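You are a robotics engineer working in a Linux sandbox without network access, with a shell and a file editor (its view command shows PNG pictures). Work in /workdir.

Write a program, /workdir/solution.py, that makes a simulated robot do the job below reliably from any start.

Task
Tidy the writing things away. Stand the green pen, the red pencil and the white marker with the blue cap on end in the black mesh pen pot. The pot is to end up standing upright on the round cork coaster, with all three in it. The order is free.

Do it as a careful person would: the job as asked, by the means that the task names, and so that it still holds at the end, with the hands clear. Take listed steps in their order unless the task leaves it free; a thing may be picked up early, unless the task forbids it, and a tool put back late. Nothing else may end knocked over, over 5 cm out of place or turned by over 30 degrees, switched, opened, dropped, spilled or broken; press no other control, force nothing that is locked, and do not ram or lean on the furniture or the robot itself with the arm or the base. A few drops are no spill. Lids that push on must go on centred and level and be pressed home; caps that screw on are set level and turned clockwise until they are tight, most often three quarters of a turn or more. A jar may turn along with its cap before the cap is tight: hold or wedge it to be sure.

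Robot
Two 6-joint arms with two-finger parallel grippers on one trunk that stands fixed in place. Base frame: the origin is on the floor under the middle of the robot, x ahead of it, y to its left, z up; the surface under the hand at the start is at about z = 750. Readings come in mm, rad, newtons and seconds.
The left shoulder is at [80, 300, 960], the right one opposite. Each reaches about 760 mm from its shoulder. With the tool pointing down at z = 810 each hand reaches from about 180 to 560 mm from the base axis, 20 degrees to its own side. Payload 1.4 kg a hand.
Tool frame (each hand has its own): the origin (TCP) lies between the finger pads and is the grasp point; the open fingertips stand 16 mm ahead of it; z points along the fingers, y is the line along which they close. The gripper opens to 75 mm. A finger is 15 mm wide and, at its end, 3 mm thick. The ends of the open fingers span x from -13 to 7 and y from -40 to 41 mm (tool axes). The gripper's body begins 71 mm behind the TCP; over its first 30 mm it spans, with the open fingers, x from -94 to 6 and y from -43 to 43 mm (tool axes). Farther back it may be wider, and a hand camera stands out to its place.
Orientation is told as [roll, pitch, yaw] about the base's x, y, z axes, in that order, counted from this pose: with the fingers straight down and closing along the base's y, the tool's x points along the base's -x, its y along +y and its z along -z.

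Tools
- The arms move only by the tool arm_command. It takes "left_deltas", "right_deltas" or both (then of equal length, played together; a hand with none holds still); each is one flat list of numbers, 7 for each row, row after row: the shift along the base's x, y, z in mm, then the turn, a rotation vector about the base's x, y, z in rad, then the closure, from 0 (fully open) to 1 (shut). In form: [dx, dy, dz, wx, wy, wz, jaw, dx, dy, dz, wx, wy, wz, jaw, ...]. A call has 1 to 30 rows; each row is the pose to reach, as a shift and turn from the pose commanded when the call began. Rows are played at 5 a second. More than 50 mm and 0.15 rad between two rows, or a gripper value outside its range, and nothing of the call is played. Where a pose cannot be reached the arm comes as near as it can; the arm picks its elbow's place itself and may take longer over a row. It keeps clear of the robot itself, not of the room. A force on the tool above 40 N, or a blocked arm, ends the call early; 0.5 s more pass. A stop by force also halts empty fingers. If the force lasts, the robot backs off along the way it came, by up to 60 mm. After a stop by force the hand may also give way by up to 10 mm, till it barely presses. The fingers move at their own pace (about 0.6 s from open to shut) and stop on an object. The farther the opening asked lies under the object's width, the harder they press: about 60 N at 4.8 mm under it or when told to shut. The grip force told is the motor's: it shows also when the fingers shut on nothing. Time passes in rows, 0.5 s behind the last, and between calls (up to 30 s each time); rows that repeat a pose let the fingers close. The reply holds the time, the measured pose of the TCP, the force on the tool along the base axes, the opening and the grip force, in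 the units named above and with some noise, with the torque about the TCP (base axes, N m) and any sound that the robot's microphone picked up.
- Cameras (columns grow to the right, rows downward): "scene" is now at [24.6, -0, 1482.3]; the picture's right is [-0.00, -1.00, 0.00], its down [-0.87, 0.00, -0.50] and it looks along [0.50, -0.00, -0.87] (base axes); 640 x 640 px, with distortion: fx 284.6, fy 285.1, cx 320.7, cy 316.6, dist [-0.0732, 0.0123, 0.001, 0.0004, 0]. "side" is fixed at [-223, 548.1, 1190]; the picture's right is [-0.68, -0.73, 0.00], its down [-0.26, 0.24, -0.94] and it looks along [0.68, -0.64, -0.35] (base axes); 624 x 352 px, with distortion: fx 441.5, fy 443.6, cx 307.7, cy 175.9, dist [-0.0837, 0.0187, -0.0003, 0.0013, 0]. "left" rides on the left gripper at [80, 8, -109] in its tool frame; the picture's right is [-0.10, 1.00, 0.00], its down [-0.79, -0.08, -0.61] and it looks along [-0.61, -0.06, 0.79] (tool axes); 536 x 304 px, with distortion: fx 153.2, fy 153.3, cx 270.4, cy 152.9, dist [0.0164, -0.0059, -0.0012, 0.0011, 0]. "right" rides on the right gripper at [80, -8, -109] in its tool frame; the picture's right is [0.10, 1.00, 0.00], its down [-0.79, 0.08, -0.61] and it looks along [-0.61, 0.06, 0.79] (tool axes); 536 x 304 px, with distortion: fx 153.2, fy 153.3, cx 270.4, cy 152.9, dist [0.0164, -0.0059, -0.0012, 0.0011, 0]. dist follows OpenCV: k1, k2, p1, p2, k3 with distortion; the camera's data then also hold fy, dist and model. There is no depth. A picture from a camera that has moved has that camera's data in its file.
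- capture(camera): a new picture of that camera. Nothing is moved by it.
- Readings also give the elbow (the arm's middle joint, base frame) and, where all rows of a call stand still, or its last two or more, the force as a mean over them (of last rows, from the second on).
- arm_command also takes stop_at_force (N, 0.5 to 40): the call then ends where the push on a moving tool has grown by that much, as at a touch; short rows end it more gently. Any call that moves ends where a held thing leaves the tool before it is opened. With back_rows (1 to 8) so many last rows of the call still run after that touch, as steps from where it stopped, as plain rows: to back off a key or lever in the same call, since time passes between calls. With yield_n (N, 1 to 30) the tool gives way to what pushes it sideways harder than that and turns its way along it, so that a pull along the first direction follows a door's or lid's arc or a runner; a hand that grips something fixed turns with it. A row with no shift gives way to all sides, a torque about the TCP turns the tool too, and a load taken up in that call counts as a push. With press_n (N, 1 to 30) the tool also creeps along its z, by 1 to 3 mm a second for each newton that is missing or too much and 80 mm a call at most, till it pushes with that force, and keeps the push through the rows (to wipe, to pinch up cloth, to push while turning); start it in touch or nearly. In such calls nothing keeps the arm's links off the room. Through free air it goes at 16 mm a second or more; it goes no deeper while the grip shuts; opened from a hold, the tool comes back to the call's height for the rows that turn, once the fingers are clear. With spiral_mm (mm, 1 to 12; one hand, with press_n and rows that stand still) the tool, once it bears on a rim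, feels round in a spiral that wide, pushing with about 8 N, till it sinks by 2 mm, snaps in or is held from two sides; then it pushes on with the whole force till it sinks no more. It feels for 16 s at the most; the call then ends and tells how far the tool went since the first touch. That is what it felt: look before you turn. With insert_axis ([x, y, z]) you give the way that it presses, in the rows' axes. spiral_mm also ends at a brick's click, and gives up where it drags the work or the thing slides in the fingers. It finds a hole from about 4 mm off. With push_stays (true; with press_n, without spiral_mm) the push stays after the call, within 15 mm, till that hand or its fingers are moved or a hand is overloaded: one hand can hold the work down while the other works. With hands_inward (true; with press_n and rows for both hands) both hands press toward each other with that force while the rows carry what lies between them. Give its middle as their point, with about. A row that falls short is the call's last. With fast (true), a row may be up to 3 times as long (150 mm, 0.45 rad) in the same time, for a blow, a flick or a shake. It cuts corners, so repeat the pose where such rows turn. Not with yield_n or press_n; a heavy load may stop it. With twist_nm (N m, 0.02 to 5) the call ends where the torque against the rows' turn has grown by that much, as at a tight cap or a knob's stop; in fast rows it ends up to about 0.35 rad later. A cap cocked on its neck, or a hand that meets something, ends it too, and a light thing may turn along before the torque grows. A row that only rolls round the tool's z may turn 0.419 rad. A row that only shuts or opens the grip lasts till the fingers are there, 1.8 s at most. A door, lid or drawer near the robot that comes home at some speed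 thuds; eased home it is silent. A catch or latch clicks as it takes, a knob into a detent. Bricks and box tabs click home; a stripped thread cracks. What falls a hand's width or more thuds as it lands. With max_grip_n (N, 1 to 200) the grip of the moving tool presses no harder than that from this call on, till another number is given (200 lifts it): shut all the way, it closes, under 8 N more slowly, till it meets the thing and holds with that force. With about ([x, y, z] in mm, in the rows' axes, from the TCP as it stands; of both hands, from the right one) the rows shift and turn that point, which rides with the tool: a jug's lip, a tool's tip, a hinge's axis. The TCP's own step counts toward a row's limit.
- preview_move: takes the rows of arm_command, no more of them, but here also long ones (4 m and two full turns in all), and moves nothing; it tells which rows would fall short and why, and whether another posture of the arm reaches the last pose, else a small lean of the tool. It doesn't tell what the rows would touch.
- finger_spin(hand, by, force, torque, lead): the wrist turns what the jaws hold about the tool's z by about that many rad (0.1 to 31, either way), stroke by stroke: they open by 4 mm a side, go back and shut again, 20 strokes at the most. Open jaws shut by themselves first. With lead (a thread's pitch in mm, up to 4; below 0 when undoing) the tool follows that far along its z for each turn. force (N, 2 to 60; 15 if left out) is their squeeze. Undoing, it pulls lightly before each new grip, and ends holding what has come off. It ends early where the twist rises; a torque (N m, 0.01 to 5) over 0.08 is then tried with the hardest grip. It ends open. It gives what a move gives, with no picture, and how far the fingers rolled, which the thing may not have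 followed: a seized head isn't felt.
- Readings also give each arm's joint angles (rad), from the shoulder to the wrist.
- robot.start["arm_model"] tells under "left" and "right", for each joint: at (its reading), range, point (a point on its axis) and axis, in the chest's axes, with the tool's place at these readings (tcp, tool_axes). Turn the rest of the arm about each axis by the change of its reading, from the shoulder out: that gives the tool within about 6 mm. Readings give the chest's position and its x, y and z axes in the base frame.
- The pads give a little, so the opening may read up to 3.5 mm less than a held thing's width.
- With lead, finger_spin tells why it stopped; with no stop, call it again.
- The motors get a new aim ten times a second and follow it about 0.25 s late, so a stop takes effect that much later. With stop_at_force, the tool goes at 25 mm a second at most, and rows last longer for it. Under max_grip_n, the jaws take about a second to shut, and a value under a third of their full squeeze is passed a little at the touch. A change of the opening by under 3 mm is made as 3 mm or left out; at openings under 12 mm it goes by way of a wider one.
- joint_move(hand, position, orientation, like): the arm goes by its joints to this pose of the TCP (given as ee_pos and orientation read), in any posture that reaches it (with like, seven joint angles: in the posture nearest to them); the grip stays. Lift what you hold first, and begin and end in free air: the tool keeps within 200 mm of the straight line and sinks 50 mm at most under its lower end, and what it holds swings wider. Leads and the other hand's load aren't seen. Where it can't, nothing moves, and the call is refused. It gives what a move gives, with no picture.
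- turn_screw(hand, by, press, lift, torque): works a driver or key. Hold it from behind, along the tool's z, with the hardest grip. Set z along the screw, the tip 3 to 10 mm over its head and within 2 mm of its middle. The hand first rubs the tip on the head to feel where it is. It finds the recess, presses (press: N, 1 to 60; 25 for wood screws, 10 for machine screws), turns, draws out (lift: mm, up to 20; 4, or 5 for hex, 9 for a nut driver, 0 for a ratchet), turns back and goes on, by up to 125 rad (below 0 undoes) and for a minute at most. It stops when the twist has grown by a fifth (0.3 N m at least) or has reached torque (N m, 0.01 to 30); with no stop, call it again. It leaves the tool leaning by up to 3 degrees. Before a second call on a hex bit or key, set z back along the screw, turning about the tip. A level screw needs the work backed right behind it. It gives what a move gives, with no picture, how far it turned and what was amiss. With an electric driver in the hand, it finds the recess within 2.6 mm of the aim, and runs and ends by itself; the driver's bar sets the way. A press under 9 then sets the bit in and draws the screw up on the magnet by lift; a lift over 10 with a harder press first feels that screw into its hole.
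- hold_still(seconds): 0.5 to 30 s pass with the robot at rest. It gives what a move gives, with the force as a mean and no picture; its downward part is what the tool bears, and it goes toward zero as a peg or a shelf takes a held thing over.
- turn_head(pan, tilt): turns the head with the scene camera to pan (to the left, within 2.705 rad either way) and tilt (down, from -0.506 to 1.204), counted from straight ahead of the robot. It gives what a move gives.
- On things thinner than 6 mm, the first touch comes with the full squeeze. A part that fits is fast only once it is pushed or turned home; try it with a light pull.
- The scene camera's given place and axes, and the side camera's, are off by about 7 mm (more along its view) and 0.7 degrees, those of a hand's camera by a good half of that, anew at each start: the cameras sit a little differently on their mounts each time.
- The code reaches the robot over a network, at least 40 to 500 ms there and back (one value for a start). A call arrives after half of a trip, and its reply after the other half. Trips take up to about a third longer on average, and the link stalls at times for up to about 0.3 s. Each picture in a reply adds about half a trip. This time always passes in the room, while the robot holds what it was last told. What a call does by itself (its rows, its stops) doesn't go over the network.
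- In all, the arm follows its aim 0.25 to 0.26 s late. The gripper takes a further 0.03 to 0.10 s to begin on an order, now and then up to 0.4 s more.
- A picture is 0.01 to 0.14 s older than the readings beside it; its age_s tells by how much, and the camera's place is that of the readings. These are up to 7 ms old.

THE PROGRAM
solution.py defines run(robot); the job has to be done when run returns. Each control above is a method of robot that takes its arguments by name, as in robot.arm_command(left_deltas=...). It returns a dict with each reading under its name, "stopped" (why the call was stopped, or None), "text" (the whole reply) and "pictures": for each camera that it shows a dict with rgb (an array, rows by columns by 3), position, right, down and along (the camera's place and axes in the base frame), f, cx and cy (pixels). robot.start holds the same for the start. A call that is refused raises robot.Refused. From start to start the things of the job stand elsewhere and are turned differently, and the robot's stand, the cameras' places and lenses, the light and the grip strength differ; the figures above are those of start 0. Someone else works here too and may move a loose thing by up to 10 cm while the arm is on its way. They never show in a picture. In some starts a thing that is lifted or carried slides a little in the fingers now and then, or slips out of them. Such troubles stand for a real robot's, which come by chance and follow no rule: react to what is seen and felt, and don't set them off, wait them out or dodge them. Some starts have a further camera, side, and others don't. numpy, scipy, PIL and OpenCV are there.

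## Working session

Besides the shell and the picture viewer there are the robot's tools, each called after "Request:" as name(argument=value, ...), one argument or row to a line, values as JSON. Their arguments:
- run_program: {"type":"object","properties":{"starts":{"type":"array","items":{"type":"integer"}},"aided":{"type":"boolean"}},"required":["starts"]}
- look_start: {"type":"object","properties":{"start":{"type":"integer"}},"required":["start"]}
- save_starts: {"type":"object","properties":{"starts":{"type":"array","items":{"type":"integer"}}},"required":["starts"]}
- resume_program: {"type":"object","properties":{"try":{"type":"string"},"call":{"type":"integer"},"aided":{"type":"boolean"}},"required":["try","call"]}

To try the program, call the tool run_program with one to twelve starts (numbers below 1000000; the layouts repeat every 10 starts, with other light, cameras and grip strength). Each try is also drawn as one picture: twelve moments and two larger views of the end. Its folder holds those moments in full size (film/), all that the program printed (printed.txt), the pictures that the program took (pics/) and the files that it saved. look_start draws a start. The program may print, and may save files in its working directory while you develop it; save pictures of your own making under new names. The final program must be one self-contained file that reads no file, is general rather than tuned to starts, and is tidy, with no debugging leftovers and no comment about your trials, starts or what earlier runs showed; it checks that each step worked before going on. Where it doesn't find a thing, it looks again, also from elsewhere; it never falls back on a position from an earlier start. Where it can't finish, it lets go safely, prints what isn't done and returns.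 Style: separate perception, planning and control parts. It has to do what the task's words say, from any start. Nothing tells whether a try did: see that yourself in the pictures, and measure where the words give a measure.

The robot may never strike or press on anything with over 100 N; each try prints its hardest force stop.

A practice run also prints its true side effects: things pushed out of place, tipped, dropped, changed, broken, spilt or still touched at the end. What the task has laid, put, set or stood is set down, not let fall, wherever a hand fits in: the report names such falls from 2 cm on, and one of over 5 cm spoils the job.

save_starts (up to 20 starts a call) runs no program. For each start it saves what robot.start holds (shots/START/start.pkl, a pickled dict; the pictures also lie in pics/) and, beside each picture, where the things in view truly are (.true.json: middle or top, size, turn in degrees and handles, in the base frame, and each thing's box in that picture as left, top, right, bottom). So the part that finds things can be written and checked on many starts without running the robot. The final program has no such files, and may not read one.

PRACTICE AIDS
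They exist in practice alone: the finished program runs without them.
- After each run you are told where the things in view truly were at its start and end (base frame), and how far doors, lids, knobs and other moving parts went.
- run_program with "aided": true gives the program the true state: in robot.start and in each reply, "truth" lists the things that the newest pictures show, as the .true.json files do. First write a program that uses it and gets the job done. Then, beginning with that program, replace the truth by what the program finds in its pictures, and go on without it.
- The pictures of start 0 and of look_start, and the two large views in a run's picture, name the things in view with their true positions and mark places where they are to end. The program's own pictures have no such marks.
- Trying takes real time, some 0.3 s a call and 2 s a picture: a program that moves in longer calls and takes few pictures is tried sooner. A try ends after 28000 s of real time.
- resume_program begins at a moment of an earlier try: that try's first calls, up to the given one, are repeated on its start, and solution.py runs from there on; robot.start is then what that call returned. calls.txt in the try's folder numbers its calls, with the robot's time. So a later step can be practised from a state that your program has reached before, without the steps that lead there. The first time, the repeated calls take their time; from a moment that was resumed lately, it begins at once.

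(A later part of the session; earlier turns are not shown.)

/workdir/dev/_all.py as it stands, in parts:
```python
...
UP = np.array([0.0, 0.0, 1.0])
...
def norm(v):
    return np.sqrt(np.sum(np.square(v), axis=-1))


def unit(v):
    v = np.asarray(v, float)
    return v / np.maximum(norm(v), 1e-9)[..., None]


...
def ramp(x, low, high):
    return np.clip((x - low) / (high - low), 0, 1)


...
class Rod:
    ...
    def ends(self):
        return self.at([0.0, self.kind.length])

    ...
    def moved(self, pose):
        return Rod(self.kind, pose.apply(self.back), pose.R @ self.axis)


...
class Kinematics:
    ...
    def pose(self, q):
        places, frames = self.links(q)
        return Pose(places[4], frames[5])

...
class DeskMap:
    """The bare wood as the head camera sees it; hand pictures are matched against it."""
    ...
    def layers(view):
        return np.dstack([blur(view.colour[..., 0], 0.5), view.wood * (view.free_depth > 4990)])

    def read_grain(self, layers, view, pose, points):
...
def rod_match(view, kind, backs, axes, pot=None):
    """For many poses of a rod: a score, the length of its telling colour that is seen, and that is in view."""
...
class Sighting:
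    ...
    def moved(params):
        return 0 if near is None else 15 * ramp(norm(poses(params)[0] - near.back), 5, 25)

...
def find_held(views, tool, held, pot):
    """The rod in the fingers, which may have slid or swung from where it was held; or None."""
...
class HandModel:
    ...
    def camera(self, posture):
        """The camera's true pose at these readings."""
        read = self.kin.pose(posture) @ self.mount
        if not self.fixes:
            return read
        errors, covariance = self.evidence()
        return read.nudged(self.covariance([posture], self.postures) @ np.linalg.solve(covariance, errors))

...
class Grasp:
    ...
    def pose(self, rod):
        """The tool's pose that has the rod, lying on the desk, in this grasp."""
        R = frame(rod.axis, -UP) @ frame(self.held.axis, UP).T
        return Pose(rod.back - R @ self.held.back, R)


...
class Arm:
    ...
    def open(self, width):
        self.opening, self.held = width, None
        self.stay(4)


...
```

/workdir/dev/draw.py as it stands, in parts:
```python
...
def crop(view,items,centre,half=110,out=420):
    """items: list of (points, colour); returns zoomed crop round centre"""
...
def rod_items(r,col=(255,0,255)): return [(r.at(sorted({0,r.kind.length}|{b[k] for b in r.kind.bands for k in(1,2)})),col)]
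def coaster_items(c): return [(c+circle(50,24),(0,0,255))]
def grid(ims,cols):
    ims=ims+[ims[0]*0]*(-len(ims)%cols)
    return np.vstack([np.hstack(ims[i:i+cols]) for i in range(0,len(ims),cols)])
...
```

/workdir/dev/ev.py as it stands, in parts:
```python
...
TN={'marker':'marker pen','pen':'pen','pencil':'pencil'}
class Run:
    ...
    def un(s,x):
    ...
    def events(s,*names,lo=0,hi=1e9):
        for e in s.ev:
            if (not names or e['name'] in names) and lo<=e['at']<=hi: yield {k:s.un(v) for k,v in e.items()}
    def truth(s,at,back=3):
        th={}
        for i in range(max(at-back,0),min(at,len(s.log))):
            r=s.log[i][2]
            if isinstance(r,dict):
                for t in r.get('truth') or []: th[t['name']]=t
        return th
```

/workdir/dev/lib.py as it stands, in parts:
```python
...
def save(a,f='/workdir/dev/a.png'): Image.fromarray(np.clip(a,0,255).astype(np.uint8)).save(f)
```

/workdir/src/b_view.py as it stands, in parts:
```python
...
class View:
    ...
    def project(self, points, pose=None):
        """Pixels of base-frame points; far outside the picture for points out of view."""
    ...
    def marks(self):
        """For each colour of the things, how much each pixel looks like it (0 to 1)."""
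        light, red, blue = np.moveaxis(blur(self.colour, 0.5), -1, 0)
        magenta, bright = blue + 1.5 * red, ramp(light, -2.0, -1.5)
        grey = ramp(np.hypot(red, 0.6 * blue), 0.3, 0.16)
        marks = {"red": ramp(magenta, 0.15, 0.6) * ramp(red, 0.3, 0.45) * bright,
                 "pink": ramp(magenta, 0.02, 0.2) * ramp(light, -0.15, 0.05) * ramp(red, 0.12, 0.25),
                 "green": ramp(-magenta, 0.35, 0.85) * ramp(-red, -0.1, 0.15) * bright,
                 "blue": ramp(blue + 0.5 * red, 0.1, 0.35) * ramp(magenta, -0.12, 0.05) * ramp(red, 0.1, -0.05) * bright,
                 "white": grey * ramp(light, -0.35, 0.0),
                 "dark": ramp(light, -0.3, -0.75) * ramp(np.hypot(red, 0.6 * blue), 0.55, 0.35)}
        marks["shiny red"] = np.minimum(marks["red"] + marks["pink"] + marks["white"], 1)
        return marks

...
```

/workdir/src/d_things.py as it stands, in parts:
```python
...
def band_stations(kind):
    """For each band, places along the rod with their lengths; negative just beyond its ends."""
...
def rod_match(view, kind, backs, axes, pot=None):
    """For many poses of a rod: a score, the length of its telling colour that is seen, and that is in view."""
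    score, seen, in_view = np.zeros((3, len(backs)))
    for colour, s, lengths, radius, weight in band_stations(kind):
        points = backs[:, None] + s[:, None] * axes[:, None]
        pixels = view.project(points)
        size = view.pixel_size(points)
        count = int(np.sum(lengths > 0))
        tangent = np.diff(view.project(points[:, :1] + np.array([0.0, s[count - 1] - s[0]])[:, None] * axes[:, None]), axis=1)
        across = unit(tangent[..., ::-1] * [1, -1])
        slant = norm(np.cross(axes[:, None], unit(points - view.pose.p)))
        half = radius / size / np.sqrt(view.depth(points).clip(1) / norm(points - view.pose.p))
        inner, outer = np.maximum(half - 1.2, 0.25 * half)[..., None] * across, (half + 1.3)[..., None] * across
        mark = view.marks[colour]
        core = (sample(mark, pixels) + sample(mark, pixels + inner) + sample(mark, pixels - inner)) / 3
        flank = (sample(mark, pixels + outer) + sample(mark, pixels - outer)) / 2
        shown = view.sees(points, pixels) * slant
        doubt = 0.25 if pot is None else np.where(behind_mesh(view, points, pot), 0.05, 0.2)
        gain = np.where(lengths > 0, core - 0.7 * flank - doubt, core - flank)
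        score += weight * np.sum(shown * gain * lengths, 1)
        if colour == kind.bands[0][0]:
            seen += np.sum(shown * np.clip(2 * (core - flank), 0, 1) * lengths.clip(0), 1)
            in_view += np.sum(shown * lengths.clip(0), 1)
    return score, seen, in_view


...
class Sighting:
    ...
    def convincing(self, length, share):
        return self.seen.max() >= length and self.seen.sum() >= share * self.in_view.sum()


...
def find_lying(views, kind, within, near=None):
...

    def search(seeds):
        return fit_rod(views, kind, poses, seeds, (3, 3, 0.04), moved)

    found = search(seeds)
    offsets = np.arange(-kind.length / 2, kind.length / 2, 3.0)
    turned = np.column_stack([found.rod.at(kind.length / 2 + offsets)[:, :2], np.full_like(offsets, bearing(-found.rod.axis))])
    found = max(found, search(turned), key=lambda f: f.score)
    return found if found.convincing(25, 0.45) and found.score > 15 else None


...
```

View /workdir/dev/a.png

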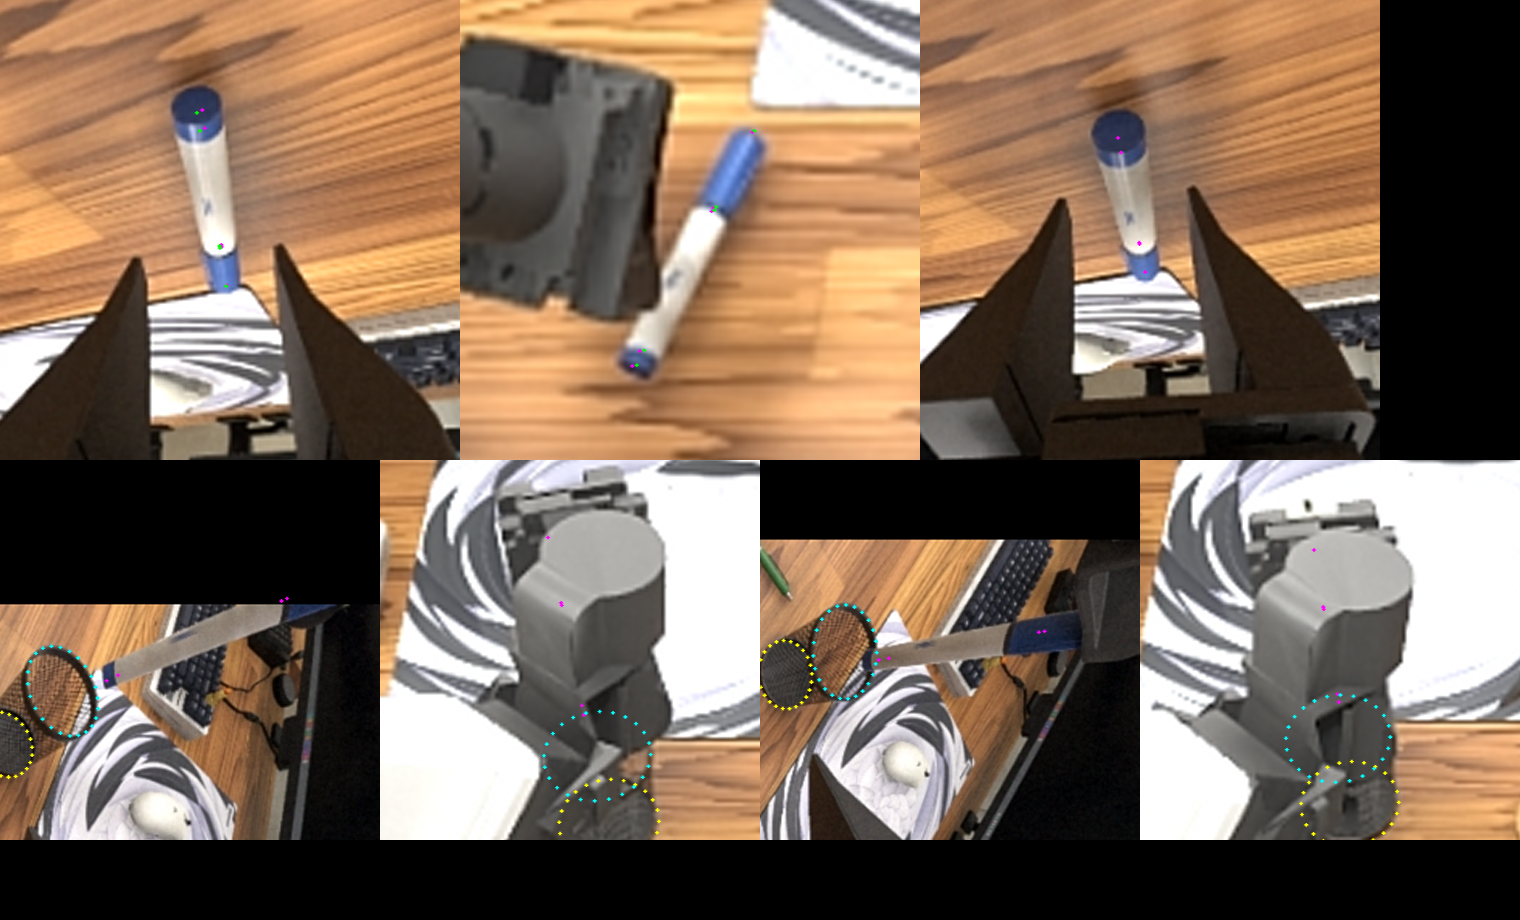

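```bash
cd /workdir/dev; cat > t.sh <<'E'
python3 tr.py "$@" | sed -e 's/<\(pencil\|pen\|marker pen\) \[[^>]*> *//g' | cut -c1-230 | grep -v "^[0-9]* [lr][0-9]* \(follow\|open\)\? \?w=[0-9.]* f=\[[-0-9 ]*\] *$" | grep -v "^[0-9]* fix 0.[6-9][0-9] [^ ]* [^ ]* [^ ]* [^ ]* [^ ]* *$"
E
sh t.sh 6_2 100 270
```

```text
101 r13 coaster[-4 -2 0] pot[-2 -2 0] potted:marker[-3 -0 -2](177) potted:pen[-1 -4 0](122) potted:pencil[-3 -2 1](86) follow w=74.7 f=[3 0 2] 
103 l17 carry_pot follow w=75.0 f=[-14 -0 1] 
108 r6 pot[-2 -1 0] potted:marker[-2 4 -2](93) potted:pen[0 -4 0](62) potted:pencil[-3 -1 1](94) slide miss[0.8 0.9 0.8][0.1 -0.1 0.1] w=21.8 f=[-2 -1 1] 
112 r2 pot[-2 -1 0] potted:marker[-2 3 -2](71) potted:pen[1 -5 1](56) potted:pencil[-3 -1 1](83) slide miss[1.0 -0.7 -1.8][0.1 0.2 -0.3] w=21.8 f=[1 -0 2] 
115 r6 slide miss[0.4 -1.7 -1.8][0.0 -0.1 -0.1] w=21.8 f=[2 -1 2] 
117 r7 grip w=5.4 f=[-1 -1 2]  <pen pot [476 0 801] y-159 t3> 
118 r4 slide miss[-2.0 -1.6 -4.9][-0.7 1.1 -0.3] w=5.4 f=[-3 -1 -3]  <pen pot [470 -4 808] y-159 t1> 
119 r3 follow w=5.4 f=[7 5 -3]  <pen pot [473 -2 812] y-159 t2> 
123 r13 carried_pot[-1 -1 -0] coaster[-4 7 0] slide miss[1.3 0.5 5.4][-0.4 -0.7 0.1] w=4.8 f=[-2 -1 -1]  <pen pot [542 -86 822] y-178 t5> 
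127 r13 carried_pot[2 -1 -1] coaster[-6 6 0] slide miss[0.2 -0.6 3.5][-1.0 -0.1 -0.3] w=4.8 f=[-7 -2 -2]  <pen pot [604 -168 825] y159 t5> 
131 r2 carried_pot[-1 -1 1] coaster: NONE slide miss[-1.0 -1.1 -1.2][-0.0 0.3 0.1] w=4.8 f=[-9 -1 -2]  <pen pot [609 -170 823] y159 t5> 
132 r2 follow w=4.8 f=[-4 -1 -0]  <pen pot [606 -171 819] y159 t4> 
136 r3 carried_pot[-1 -1 0] coaster: NONE slide miss[1.7 -2.2 1.1][-0.1 -0.0 -0.2] w=4.6 f=[-0 0 1]  <pen pot [607 -173 811] y159 t4> 
137 r7 touch_down w=4.8 f=[2 1 3]  <pen pot [609 -172 808] y159 t5> 
138 r4 open w=15.8 f=[2 0 1]  <pen pot [609 -173 805] y160 t0> 
139 r10 slide miss[1.6 -0.9 -4.7][0.3 -0.3 -0.0] w=15.8 f=[3 0 -0]  <pen pot [607 -173 805] y161 t0> 
146 l26 fix 0.80 [-1.4 0.7 1.5][0.1 -0.0 -0.0] coaster: NONE pot[-4 -2 0] potted:marker[-4 -0 1](115) potted:pen[-5 -4 0](46) potted:pencil NONE follow w=75.0 f=[-11 7 -1] 
149 l26 coaster: NONE pot[-5 -2 0] potted:marker[-4 -1 0](155) potted:pen[-6 -4 0](68) potted:pencil NONE follow w=75.0 f=[4 0 2] 
153 r11 coaster: NONE pot[-5 -2 0] potted:marker[-4 -1 0](148) potted:pen[-5 -4 0](98) potted:pencil NONE follow w=75.0 f=[3 -1 2] 
157 l22 coaster: NONE pot[-5 -2 0] potted:marker[-4 -2 0](174) potted:pen[-6 -4 0](103) potted:pencil NONE follow w=75.0 f=[4 1 2] 
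161 r21 coaster: NONE pot[-5 -2 0] potted:marker[-3 -3 -1](164) potted:pen[-6 -4 -0](139) potted:pencil[-5 -1 0](112) follow w=75.0 f=[3 -0 0] 
162 l20 carry_pot follow w=75.0 f=[1 1 1] 
168 r6 pot[-5 -2 0] potted:marker[-3 -2 -1](79) potted:pen[-6 -4 -0](45) potted:pencil[-5 -1 0](99) slide miss[1.2 0.4 -1.2][-0.1 -0.5 0.2] w=22.1 f=[6 -1 2] 
172 r2 pot[-5 -2 0] potted:marker[-3 -2 -1](62) potted:pen[-5 -4 0](41) potted:pencil[-6 -4 2](73) slide miss[0.4 -0.2 -0.5][-0.1 -0.3 0.0] w=22.1 f=[-6 -1 -1] 
173 r6 slide miss[1.6 0.8 -0.5][-0.0 0.1 0.0] w=22.1 f=[-1 -1 0] 
174 r7 grip w=5.1 f=[-5 -3 1]  <pen pot [610 -171 807] y164 t4> 
175 r4 slide miss[-2.0 0.5 -5.2][-0.2 1.0 -0.1] w=5.1 f=[-6 -1 -3]  <pen pot [606 -171 818] y164 t3> 
179 r2 carried_pot[-3 -2 1] coaster: NONE slide miss[-1.9 -1.3 -3.6][-0.2 0.4 -0.1] w=5.1 f=[5 1 -1]  <pen pot [608 -169 817] y165 t3> 
180 r2 follow w=5.1 f=[3 -0 -4]  <pen pot [606 -168 810] y164 t3> 
181 r2 follow w=5.1 f=[4 1 -4]  <pen pot [606 -168 814] y164 t3> 
185 r2 carried_pot[-3 -2 1] coaster: NONE slide miss[-0.5 -0.1 -1.0][0.1 -0.1 -0.0] w=5.1 f=[-3 0 -3]  <pen pot [608 -168 818] y165 t4> 
189 r2 carried_pot[-3 -2 1] coaster: NONE slide miss[1.5 0.1 1.4][-0.1 -0.3 0.1] w=5.1 f=[4 2 -0]  <pen pot [609 -168 811] y165 t4> 
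190 r7 touch_down w=5.1 f=[4 0 3]  <pen pot [611 -168 808] y165 t4> 
191 r4 open w=16.1 f=[3 1 0]  <pen pot [612 -168 805] y165 t0> 
192 r10 slide miss[3.8 0.3 0.7][0.2 -0.7 -0.1] w=16.1 f=[0 -0 -4] 
200 l26 fix 0.79 [-1.6 -1.3 -0.2][0.2 -0.1 -0.0] coaster: NONE pot[-1 -2 0] potted:marker[-2 -0 1](118) potted:pen[-2 -5 1](44) potted:pencil NONE follow w=75.0 f=[-4 2 -0] 
203 l26 coaster: NONE pot[-1 -2 0] potted:marker[-1 -1 0](175) potted:pen[-2 -4 1](65) potted:pencil NONE follow w=75.0 f=[4 1 1] 
207 r12 coaster[-2 -0 0] pot[-1 -2 0] potted:marker[-1 -1 0](168) potted:pen[-2 -4 1](96) potted:pencil NONE follow w=75.0 f=[4 -1 1] 
211 l22 coaster[-2 -0 0] pot[-1 -2 0] potted:marker[-1 -2 -0](199) potted:pen[-2 -4 1](102) potted:pencil NONE follow w=75.0 f=[5 1 3] 
215 r20 coaster[-2 -0 0] pot[-1 -2 0] potted:marker[-1 -2 -0](192) potted:pen[-3 -4 1](136) potted:pencil[-1 -1 0](124) follow w=75.0 f=[-1 -0 -1] 
216 l20 carry_pot follow w=75.0 f=[-1 0 2] 
222 r8 pot[-2 -1 0] potted:marker[-0 -1 -1](90) potted:pen[-2 -4 1](52) potted:pencil[-2 -5 2](93) slide miss[1.7 1.7 -2.9][0.0 0.0 0.4] w=22.2 f=[12 0 -0] 
226 r2 pot[-1 -1 0] potted:marker[-1 -2 -0](65) potted:pen[-2 -4 1](52) potted:pencil[-1 -1 1](73) slide miss[0.1 0.8 -0.0][0.1 -0.1 -0.0] w=22.2 f=[4 0 -2] 
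227 r6 slide miss[-1.4 -0.7 2.2][0.4 0.0 -0.3] w=22.2 f=[-6 -2 1] 
228 r7 grip w=5.8 f=[-2 -1 2]  <pen pot [611 -166 805] y166 t0> 
229 r4 slide miss[0.8 0.0 -0.5][0.1 0.2 -0.5] w=5.8 f=[-1 -0 -4]  <pen pot [603 -167 808] y166 t2> 
230 r3 follow w=5.8 f=[-0 -0 -5]  <pen pot [610 -166 820] y165 t0> 
234 r3 carried_pot[-2 -1 1] coaster: NONE slide miss[-0.8 -0.8 0.7][-0.1 0.3 -0.3] w=5.8 f=[-9 -1 -2]  <pen pot [613 -175 825] y166 t0> 
235 r2 follow w=5.8 f=[-11 -1 -2]  <pen pot [612 -176 818] y166 t1> 
239 r2 carried_pot[-3 -1 0] coaster[-1 -1 0] slide miss[-1.1 -0.6 0.4][-0.2 0.0 0.2] w=5.8 f=[-4 0 -2]  <pen pot [613 -177 817] y167 t1> 
243 r2 carried_pot[-3 -1 1] coaster[-1 -1 0] slide miss[0.8 0.6 -0.5][0.3 0.0 0.2] w=5.8 f=[-0 1 -0]  <pen pot [613 -177 810] y167 t0> 
244 r7 touch_down w=5.8 f=[-0 -1 2]  <pen pot [616 -176 805] y167 t0> 
246 r10 slide miss[0.4 0.6 -5.6][0.3 0.1 0.5] w=15.8 f=[4 1 -1] 
254 l26 fix 0.79 [-0.9 -0.9 0.4][0.1 -0.1 0.0] coaster[-1 -2 0] pot[-0 -3 0] potted:marker[-1 -0 1](122) potted:pen[-1 -6 1](45) potted:pencil NONE follow w=75.0 f=[-6 4 1] 
257 l26 coaster[-1 -2 0] pot[-2 -3 0] potted:marker[-1 -1 1](184) potted:pen[-2 -6 1](64) potted:pencil NONE follow w=75.0 f=[-0 -0 -1] 
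261 r12 coaster[-1 -1 0] pot[-2 -3 0] potted:marker[-1 -1 0](178) potted:pen[-2 -5 1](98) potted:pencil NONE follow w=75.0 f=[3 0 1] 
265 l22 coaster[-1 -1 0] pot[-2 -3 0] potted:marker[-1 -1 0](213) potted:pen[-2 -5 1](103) potted:pencil NONE follow w=75.0 f=[3 -0 2] 
269 r20 coaster[-1 -1 0] pot[-2 -3 0] potted:marker[-0 -2 -0](206) potted:pen[-2 -5 1](140) potted:pencil[-2 -3 1](109) follow w=75.0 f=[1 0 -2] 
```

```bash
cd /workdir/dev; cat > co.py <<'E'
from ev import *
r=Run(sys.argv[1]); ims=[]
for at in map(int,sys.argv[2:]):
  for e in r.events('find_coaster',lo=at,hi=at):
    views=e['args'][0];res=e['result'];t=r.truth(at,12).get('coaster');c=np.array(t['centre'])+3*UP
    row=[crop(v,coaster_items(res) if res is not None else [],c,85,380) for v in views[-4:]]
    ims+=row+[row[0]*0]*(4-len(row))
save(grid(ims,4))
E
python3 co.py 6_2 123 127 131 149
```

```text
(no output)
```

View /workdir/dev/a.png

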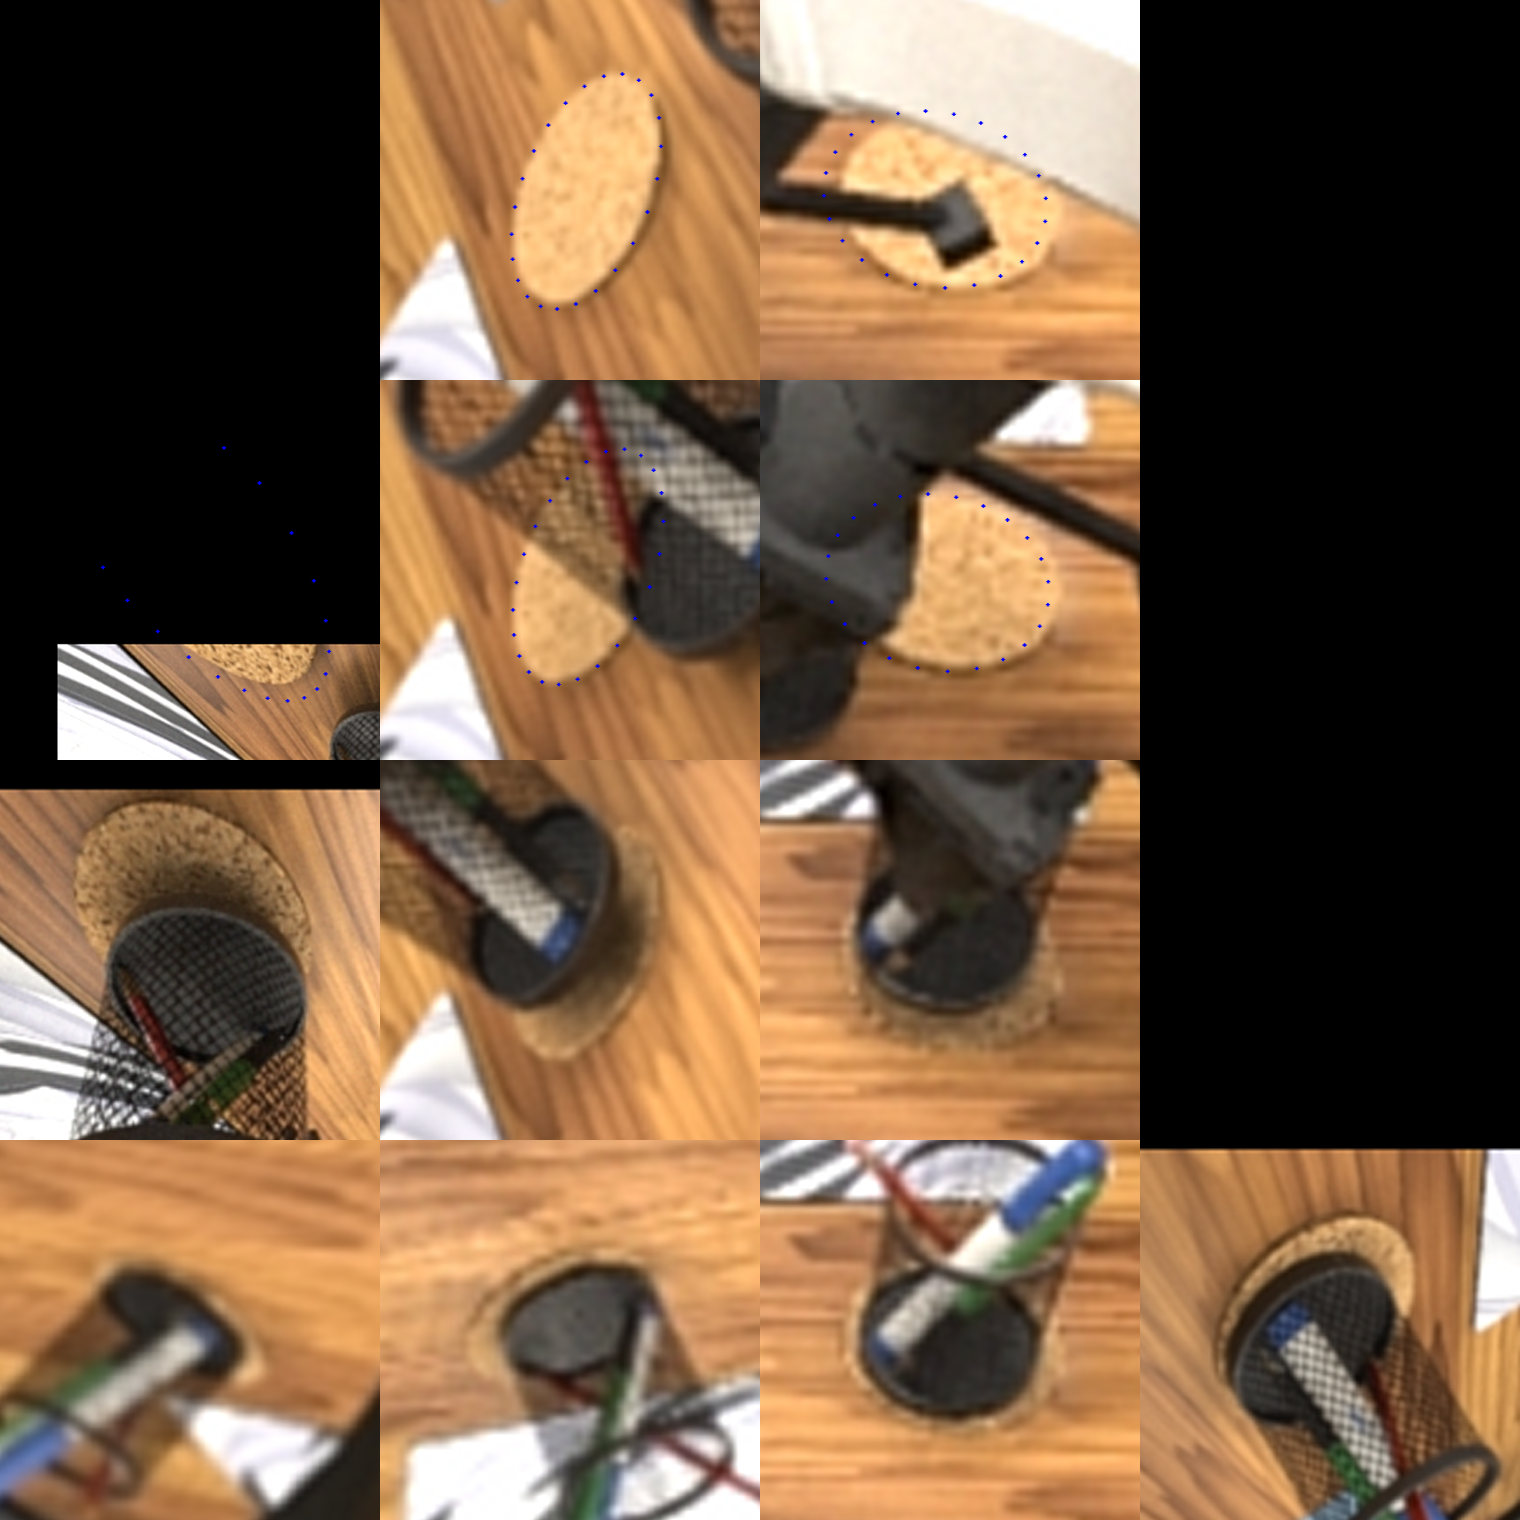

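```bash
cd /workdir/dev; python3 tr.py 6_2 100 135 | grep -o "^[0-9]* .*fix[^a-z]*" | cut -c1-120; cat > fx.py <<'E'
from ev import *
r=Run(sys.argv[1]); ims=[]
def deskmap(r,at):
    e=list(r.events('read_scene',hi=at))[-1]
    return DeskMap([v for v in e['args'][0] if v.camera=='scene'][0])
if __name__=='__main__':
  for at in map(int,sys.argv[2:]):
    for e in r.events('locate',lo=at,hi=at):
        desk=deskmap(r,at);v=e['args'][1];fix=e['result'];g,m=desk.read_grain(desk.layers(v),v,fix.pose,desk.points)
        print(at,v.camera,fix.pose.p,fix.pose.R[:,2],fix.match,(m*desk.mask).sum())
        im=np.dstack([128+50*desk.grain,128+50*g,128+50*g])*(0.4+0.3*m+0.3*desk.mask)[...,None]
        ims.append(np.vstack([np.pad(v.rgb,((0,0),(0,164),(0,0))),im.transpose(1,0,2)[::-1,::-1]]))
  save(grid(ims,2))
E
python3 fx.py 6_2 122 126
```

```text
100 fix 0.81 [-2.9 -2.7 -3.0][0.1 0.4 0.1] 
106 fix 0.79 [2.8 -2.7 -1.3][-0.1 0.7 0.2] 
107 fix 0.82 [-1.6 4.0 -4.2][0.3 -0.0 -0.0] 
110 fix 0.78 [2.8 -2.3 0.8][0.2 0.4 0.4] 
111 fix 0.82 [-0.8 0.7 -0.5][0.1 -0.0 0.0] 
121 fix 0.73 [-0.1 2.3 -0.9][-0.1 0.2 0.4] 
122 fix 0.82 [-0.2 1.1 -0.1][-0.0 0.1 -0.0] 
125 fix 0.78 [-2.2 0.5 -0.9][0.3 -0.2 0.2] 
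126 fix 0.78 [0.3 1.0 0.7][-0.0 0.2 -0.1] 
129 fix 0.80 [-1.6 5.4 0.0][0.3 -0.1 0.1] 
130 fix 0.82 [0.3 -0.0 0.5][-0.3 0.2 -0.2] 
134 fix 0.79 [-1.0 2.2 0.1][-0.0 -0.1 -0.0] 
135 fix 0.81 [0.2 -0.1 0.4][-0.2 0.1 -0.1] 
122 left [486.87 173.26 970.34] [ 0.47 -0.37 -0.8 ] 0.8159932777692802 29817.0
126 left [487.35 173.35 970.87] [ 0.46 -0.37 -0.8 ] 0.782770412630271 25800.0
```

View /workdir/dev/a.png

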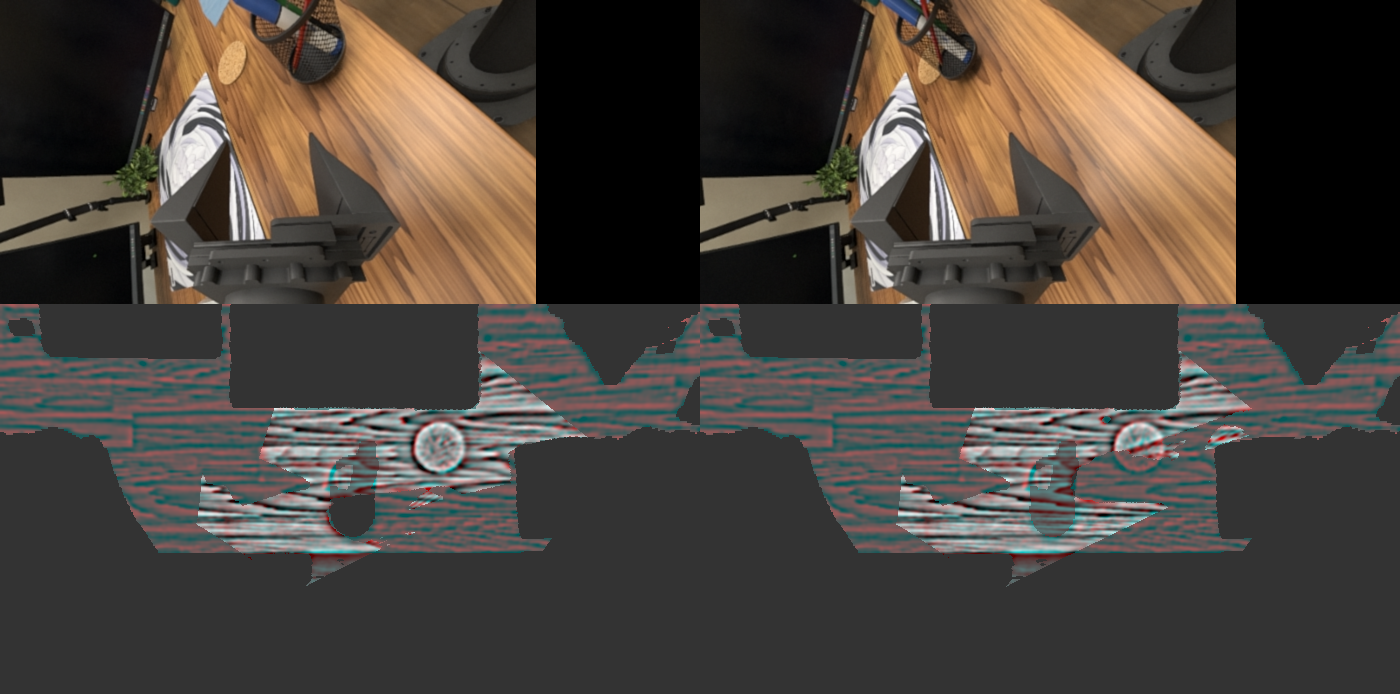

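```bash
cd /workdir/dev; cat > redo.py <<'E'
"""redo.py name runs...: re-runs a detector on the recorded views"""
from ev import *
import _all
f0=lambda v:'['+' '.join(f'{x:.0f}' for x in v)+']'
def offset(r,at):
    es=[e for e in r.ev if e['name']=='read_scene' and e['at']<=at] or [e for e in r.ev if e['name']=='read_scene']
    e=es[-1];sc=r.un(e['result']);th=r.truth(e['at'],4);d=[]
    if sc.pot is not None and 'pen pot' in th: d+=[sc.pot+49*UP-th['pen pot']['centre']]*2
    for k,rod in {**sc.lying,**sc.potted}.items():
        if TN[k.name] in th: d.append(rod.middle-th[TN[k.name]]['centre'])
    return np.median(d,0)*[1,1,0] if d else np.zeros(3)
def cases(name,runs):
    for n in runs:
        r=Run(n)
        for e in r.events(name):
            a=e['args']
            kind={'find_lying':lambda:a[1],'find_potted':lambda:a[1],'find_held':lambda:a[2].kind}.get(name,lambda:None)()
            t=r.truth(e['at'],4).get(TN[kind.name] if kind else 'coaster' if 'coaster' in name else 'pen pot')
            if t is None: t=r.truth(e['at'],14).get(TN[kind.name] if kind else 'coaster' if 'coaster' in name else 'pen pot')
            if t is None: continue
            yield n,r,e,kind,np.array(t['centre'])+offset(r,e['at'])
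if __name__=='__main__':
    name=sys.argv[1];tot=[];thr=float(os.environ.get('THR',6))
    for n,r,e,kind,c in cases(name,sys.argv[2:]):
        a=e['args'];should=True
        if name=='find_lying':
            a[2]=lambda p:(p[...,0]>150)&(norm(p[...,:2])<820)&(np.abs(p[...,1])<560);should=c[2]<775
            if os.environ.get('NEAR') and len(a)<4: continue
        if name=='find_potted': should=c[2]>790 and norm((c-a[2])[:2])<45
        res=getattr(_all,name)(*a)
        p=None if res is None else res.rod.middle if kind else res[:3]+([0,0,-3] if 'coaster' in name else [0,0,49])
        err=None if p is None else p-c
        tot.append((should,res is not None,0 if err is None else norm(err)))
        if should!=(res is not None) or (should and norm(err)>thr):
            print(n,e['at'],kind.name if kind else '',''.join(v.camera[0] for v in a[0]),'should' if should else 'FALSE',err is not None and f0(err),res and kind and (round(res.score),res.seen,res.in_view) if kind else '')
    t=np.array(tot,float);ok=(t[:,0]>0)&(t[:,1]>0)
    print(len(t),'cases; missed',int(((t[:,0]>0)&(t[:,1]==0)).sum()),'false',int(((t[:,0]==0)&(t[:,1]>0)).sum()),'err med/90/max',np.percentile(t[ok,2],[50,90,100]))
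E
R="5 6_0 6_1 6_2 6_3"; (time python3 redo.py find_held $R) 2>&1 | grep -v "^$\|user\|sys" > o1.txt & (NEAR=1 python3 redo.py find_lying $R > o2.txt); wait; cat o1.txt o2.txt
```

```text
5 29 marker rs should [-3 -1 -7] (49, array([28.55, 16.16]), array([31.49, 26.23]))
5 184 pencil ls should False None
5 213 pencil ls should [6 -4 6] (65, array([95.82,  0.  ]), array([98.22, 10.86]))
6_0 42 marker rs should [-1 2 -7] (50, array([19.83, 12.21]), array([25.6 , 17.81]))
6_0 48 marker rs should [-1 3 -7] (31, array([15.89,  4.9 ]), array([21.16, 11.22]))
6_0 109 pencil ls should [-2 -0 -16] (88, array([87.53, 48.11]), array([104.84,  71.26]))
6_1 88 marker rs should [-3 3 -7] (33, array([33.09,  0.  ]), array([36.6,  0. ]))
6_1 91 marker rs should False None
6_1 116 marker rs should False None
6_1 147 marker rs should [-2 1 -9] (60, array([31.5 , 21.62]), array([33.65, 29.38]))
6_1 172 pen ls should [2 -0 -6] (84, array([71.79, 41.51]), array([71.79, 44.47]))
6_1 175 pen ls should [1 -2 -7] (80, array([64.89, 45.89]), array([65.68, 48.39]))
6_1 179 pen ls should [0 -1 -10] (49, array([40.11, 30.74]), array([49.81, 43.12]))
6_1 204 pencil ls should [3 2 8] (76, array([96.57, 50.28]), array([116.72,  55.51]))
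6_1 208 pencil ls should [5 -9 -3] (29, array([68.17,  0.  ]), array([85.17, 41.04]))
6_2 29 marker rs should False None
6_3 76 pen rs should [-1 -0 -6] (26, array([37.79,  0.  ]), array([58.78,  0.  ]))
41 cases; missed 4 false 0 err med/90/max [ 5.5   9.24 16.47]
real	0m13.262s
6_0 16 marker l should False None
6_1 17 marker l should False None
6_1 33 marker l should False None
6_1 49 marker l should False None
6_1 65 marker l should False None
6_3 47 pen l should False None
56 cases; missed 6 false 0 err med/90/max [2.74 4.48 5.47]
```

```bash
cd /workdir/dev; cat > hv.py <<'E'
from redo import *
ims=[]
for arg in sys.argv[1:]:
    n,at=arg.split(':');r=Run(n);at=int(at)
    for e in r.events('find_held',lo=at,hi=at):
        views,tool,held,pot=e['args'];res=find_held(*e['args']);t=r.truth(at,4).get(TN[held.kind.name]);exp=held.moved(tool)
        c=np.array(t['centre'])+offset(r,at)
        print(arg,t,'exp',exp.middle-c,'found',res and (res.rod.middle-c,res.rod.ends[:,2],res.score))
        row=[crop(v,rod_items(exp)+(rod_items(res.rod,(0,255,0)) if res else [])+[(c,(255,255,0))],exp.middle,100,380) for v in views]
        ims+=row+[row[0]*0]*(2-len(row))
save(grid(ims,4))
E
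python3 hv.py 6_0:109 6_0:42 6_1:179 6_1:147 6_1:204 6_2:29
```

```text
6_0:109 {'name': 'pencil', 'centre': [530.0, 126.0, 860.0], 'size': [172.0, 8.0, 8.0], 'yaw': -134.0, 'tilt': 84, 'foot_top_z': [774.0, 946.0]} exp [-2.5   3.07 -2.07] found (array([ -1.94,  -0.44, -16.35]), array([929.17, 758.12]), 87.69804773942047)
6_0:42 {'name': 'marker pen', 'centre': [568.0, 100.0, 934.0], 'size': [135.0, 20.0, 18.0], 'yaw': -47.0, 'tilt': 75, 'foot_top_z': [866.0, 1002.0]} exp [ 0.93 -2.34  4.88] found (array([-1.26,  1.8 , -7.25]), array([861.31, 992.18]), 49.71211611355415)
6_1:179 {'name': 'pen', 'centre': [450.0, 89.0, 843.0], 'size': [142.0, 12.0, 10.0], 'yaw': 86.0, 'tilt': 83, 'foot_top_z': [772.0, 914.0]} exp [ 1.22 -3.77 -8.19] found (array([ 0.04, -1.23, -9.54]), array([762.83, 904.09]), 49.03480518426657)
6_1:147 {'name': 'marker pen', 'centre': [477.0, 82.0, 833.0], 'size': [135.0, 20.0, 18.0], 'yaw': 126.0, 'tilt': 77, 'foot_top_z': [765.0, 901.0]} exp [-2.85  1.27 -3.51] found (array([-1.66,  1.28, -8.94]), array([889.55, 758.56]), 60.32810415917467)
6_1:204 {'name': 'pencil', 'centre': [449.0, 102.0, 949.0], 'size': [172.0, 8.0, 8.0], 'yaw': 112.0, 'tilt': 77, 'foot_top_z': [864.0, 1033.0]} exp [-0.03  3.08 -0.43] found (array([2.96, 1.68, 7.87]), array([ 874.05, 1039.68]), 76.3863759241082)
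6_2:29 {'name': 'marker pen', 'centre': [486.0, -8.0, 833.0], 'size': [135.0, 20.0, 18.0], 'yaw': -44.0, 'tilt': 73, 'foot_top_z': [765.0, 900.0]} exp [-0.8   4.13 -4.98] found None
```

View /workdir/dev/a.png

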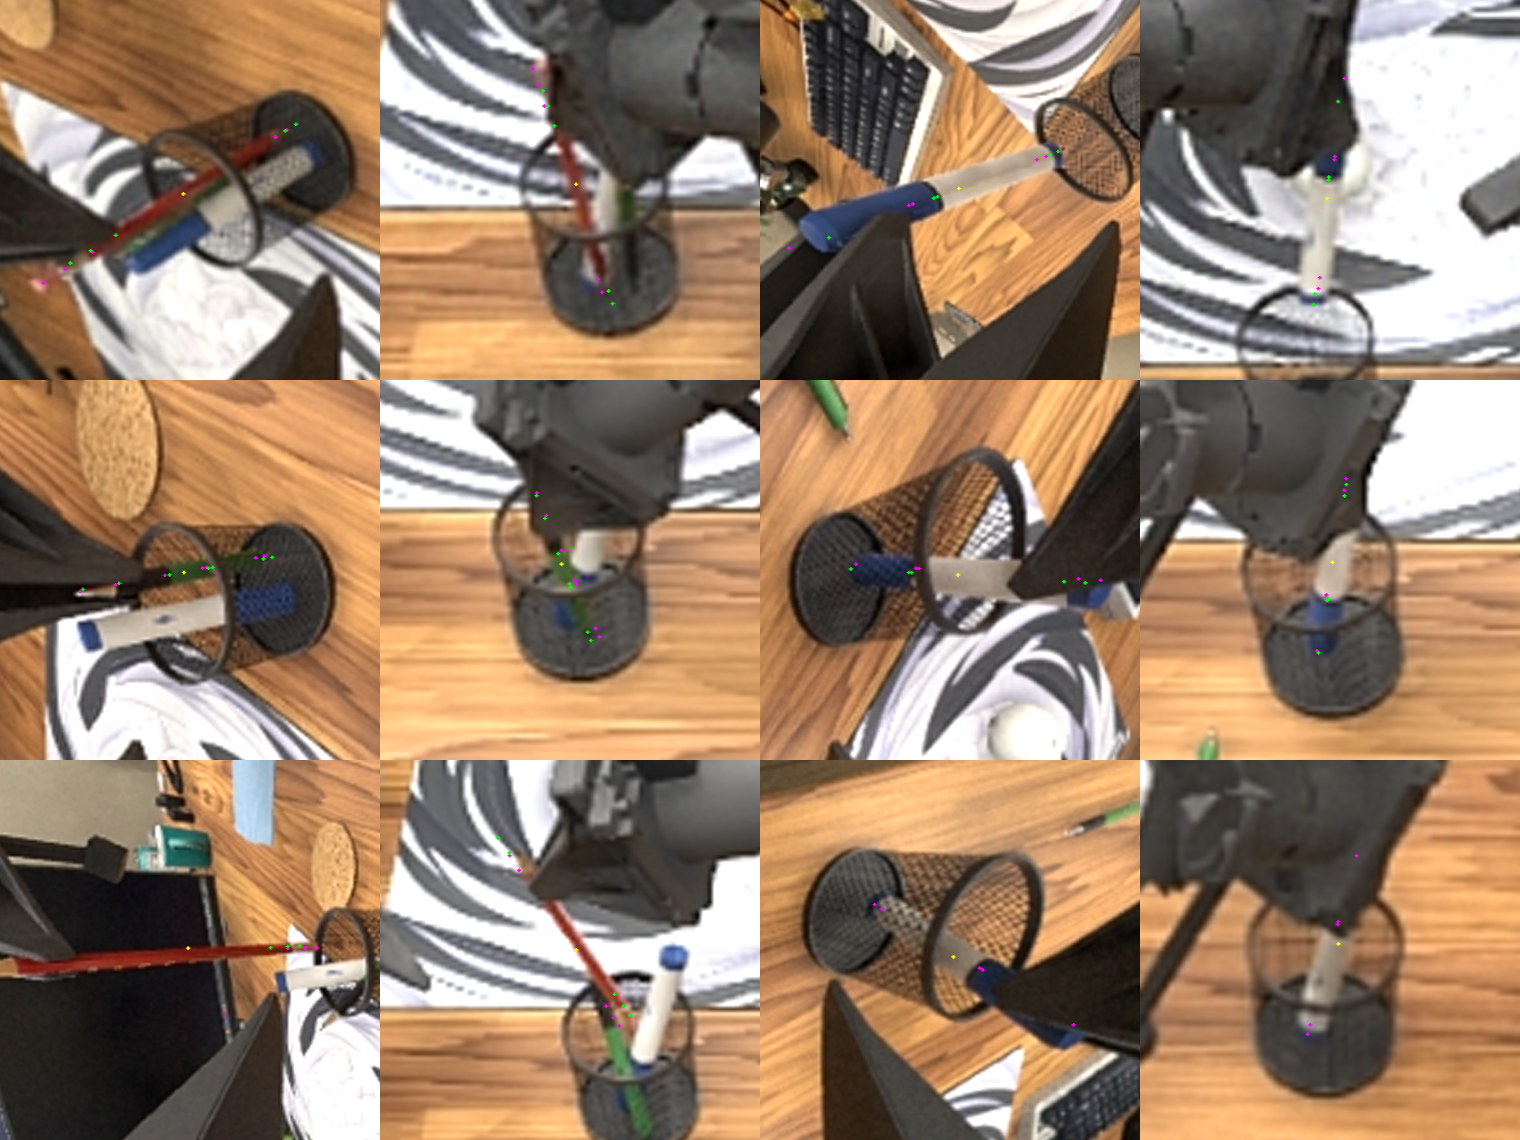

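```bash
cd /workdir; python3 - <<'E'
def sub(f,a,b):
    s=open(f).read(); assert s.count(a)==1,(f,a,s.count(a)); open(f,'w').write(s.replace(a,b))
f='src/d_things.py'
s=open(f).read()
a=s.index('    score, seen, in_view = np.zeros((3, len(backs)))'); b=s.index('        mark = view.marks[colour]')
s=s[:a]+'''    score, seen, in_view = np.zeros((3, len(backs)))
    axes, side = axes[:, None], unit(np.cross(axes, backs - view.pose.p))[:, None]
    for colour, s, lengths, radius, weight in band_stations(kind):
        points = backs[:, None] + s[:, None] * axes
        cosine = np.sum(unit(points - view.pose.p) * axes, -1)
        slant = np.sqrt(np.maximum(1 - cosine ** 2, 0.05))
        points = points + (0.8 * radius * cosine / slant)[..., None] * axes
        pixels = view.project(points)
        outline = view.project(points + radius * side) - pixels
        half, across = np.minimum(norm(outline), 30)[..., None], unit(outline)
        inner, outer = np.maximum(0.8 * half - 1.0, 0.25 * half) * across, (1.1 * half + 1.2) * across
'''+s[b:]
open(f,'w').write(s)
sub('src/b_view.py','"white": grey * ramp(light, -0.35, 0.0),','"white": grey * ramp(light, -0.75, -0.25),')
sub(f,'''    return found if found.convincing(25, 0.45) and found.score > 15 else None''','''    return found if found.convincing(25 if near is None else 12, 0.45) and found.score > 15 else None''')
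E
cd dev; R="5 6_0 6_1 6_2 6_3"; python3 -c "import lib"; (time python3 redo.py find_held $R) 2>&1 | grep -v "^$\|user\|sys" > o1.txt & (sleep 2; NEAR=1 python3 redo.py find_lying $R > o2.txt); wait; cat o1.txt o2.txt; cat t17.py
```

```text
5 184 pencil ls should False None
5 213 pencil ls should [3 1 13] (71, array([88.95,  3.16]), array([100.94,   9.41]))
6_0 109 pencil ls should [-2 -0 -15] (82, array([87.2 , 46.78]), array([105.41,  71.29]))
6_1 91 marker rs should False None
6_1 204 pencil ls should [3 2 11] (84, array([96.66, 50.02]), array([117.61,  55.23]))
6_1 208 pencil ls should [5 -9 -2] (38, array([70.38,  0.  ]), array([84.46, 42.02]))
6_2 29 marker rs should False None
6_2 52 pen rs should [-4 -4 -3] (46, array([56.24,  0.  ]), array([56.54,  0.  ]))
41 cases; missed 3 false 0 err med/90/max [ 3.52  7.64 15.23]
real	0m13.698s
56 cases; missed 0 false 0 err med/90/max [2.76 4.5  5.31]
from draw import *
NAMES={'marker':'marker pen','pen':'pen','pencil':'pencil'}
E=[];rows=[]
for s in range(20):
    vs=calviews(s);th=truth(s);dm=DeskMap(vs[0])
    within=lambda P:(dm.depth(P)>-60)&(dm.depth(P)<420)&(np.abs(P[...,1])<520)
    G=level_grid((200,-480),(740,480),4.,750).reshape(-1,3);G=G[within(G)]
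    pot=find_pot(vs,G,lambda p:np.full(len(p),750.));co=find_coaster(vs,G);R={k.name:find_lying(vs,k,within).rod for k in KINDS}
    A=np.array([pot[:2],co[:2]]+[r.middle[:2] for r in R.values()])@[1,1j];B=np.array([th[n]['centre'][:2] for n in ['pen pot','coaster']+[NAMES[k] for k in R]])@[1,1j]
    a=A-A.mean();b=B-B.mean();z=np.linalg.lstsq(a[:,None],b,rcond=None)[0][0];res=a*z-b
    al=[(res[2+i]*np.exp(-1j*bearing(r.axis))).real for i,r in enumerate(R.values())];E.append(al)
    print(s,np.abs(res).round(1),'%.3f'%abs(z),'%.2f'%(fit_pot.last[0].sum()/fit_pot.last[1].sum()))
    if s in (0,1,5,7,9,10,13,17,19):
        row=[]
        for k in('marker','pen'):
            r=R[k];S=np.arange(-20,160,0.25);A=np.arange(-13,13,0.25);P=r.at(S)[None]+A[:,None,None]*np.cross(UP,r.axis)
            im=sample(vs[1].rgb,vs[1].project(P));im[:8,::40]=255;im[:20,80]=255;row.append(im)
        rows.append(np.hstack(row))
print(np.mean(E,0),np.std(E,0));save(np.vstack(rows))
```

```bash
cd /workdir/dev; cat > mk.py <<'E'
from redo import *
import copy
ims=[]
for arg in sys.argv[1:]:
    n,at=arg.split(':');r=Run(n);at=int(at)
    for e in r.events('find_held',lo=at,hi=at):
        views,tool,held,pot=e['args'];res=find_held(*e['args']);exp=held.moved(tool);v=views[0]
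        print(arg,[np.round(rod_match(w,held.kind,exp.back[None],exp.axis[None],pot),0).ravel() for w in views])
        it=rod_items(exp)+(rod_items(res.rod,(0,255,0)) if res else [])
        m=v.marks;w=copy.copy(v);w.rgb=200*np.dstack([m['red']+m['white']*.5+m['pink'],m['green']+m['white']*.5+m['pink']*.5,m['blue']+m['white']*.5])+50*(v.free_depth<4990)[...,None]*np.float32([1,0,1])
        ims+=[crop(v,it,exp.middle,110,380),crop(w,it,exp.middle,110,380)]
save(grid(ims,4))
E
python3 mk.py 6_1:91 6_2:29 5:184 5:213 6_1:204 6_0:109
```

```text
6_1:91 [array([33.,  6.,  8.]), array([0., 0., 0.])]
6_2:29 [array([14., 11., 18.]), array([18.,  1.,  5.])]
5:184 [array([-16.,   7.,  95.]), array([-8.,  0., 37.])]
5:213 [array([-12.,  15., 100.]), array([-12.,   2.,  18.])]
6_1:204 [array([ 19.,  69., 120.]), array([-25.,   0.,  57.])]
6_0:109 [array([61., 86., 98.]), array([-4., 18., 70.])]
```

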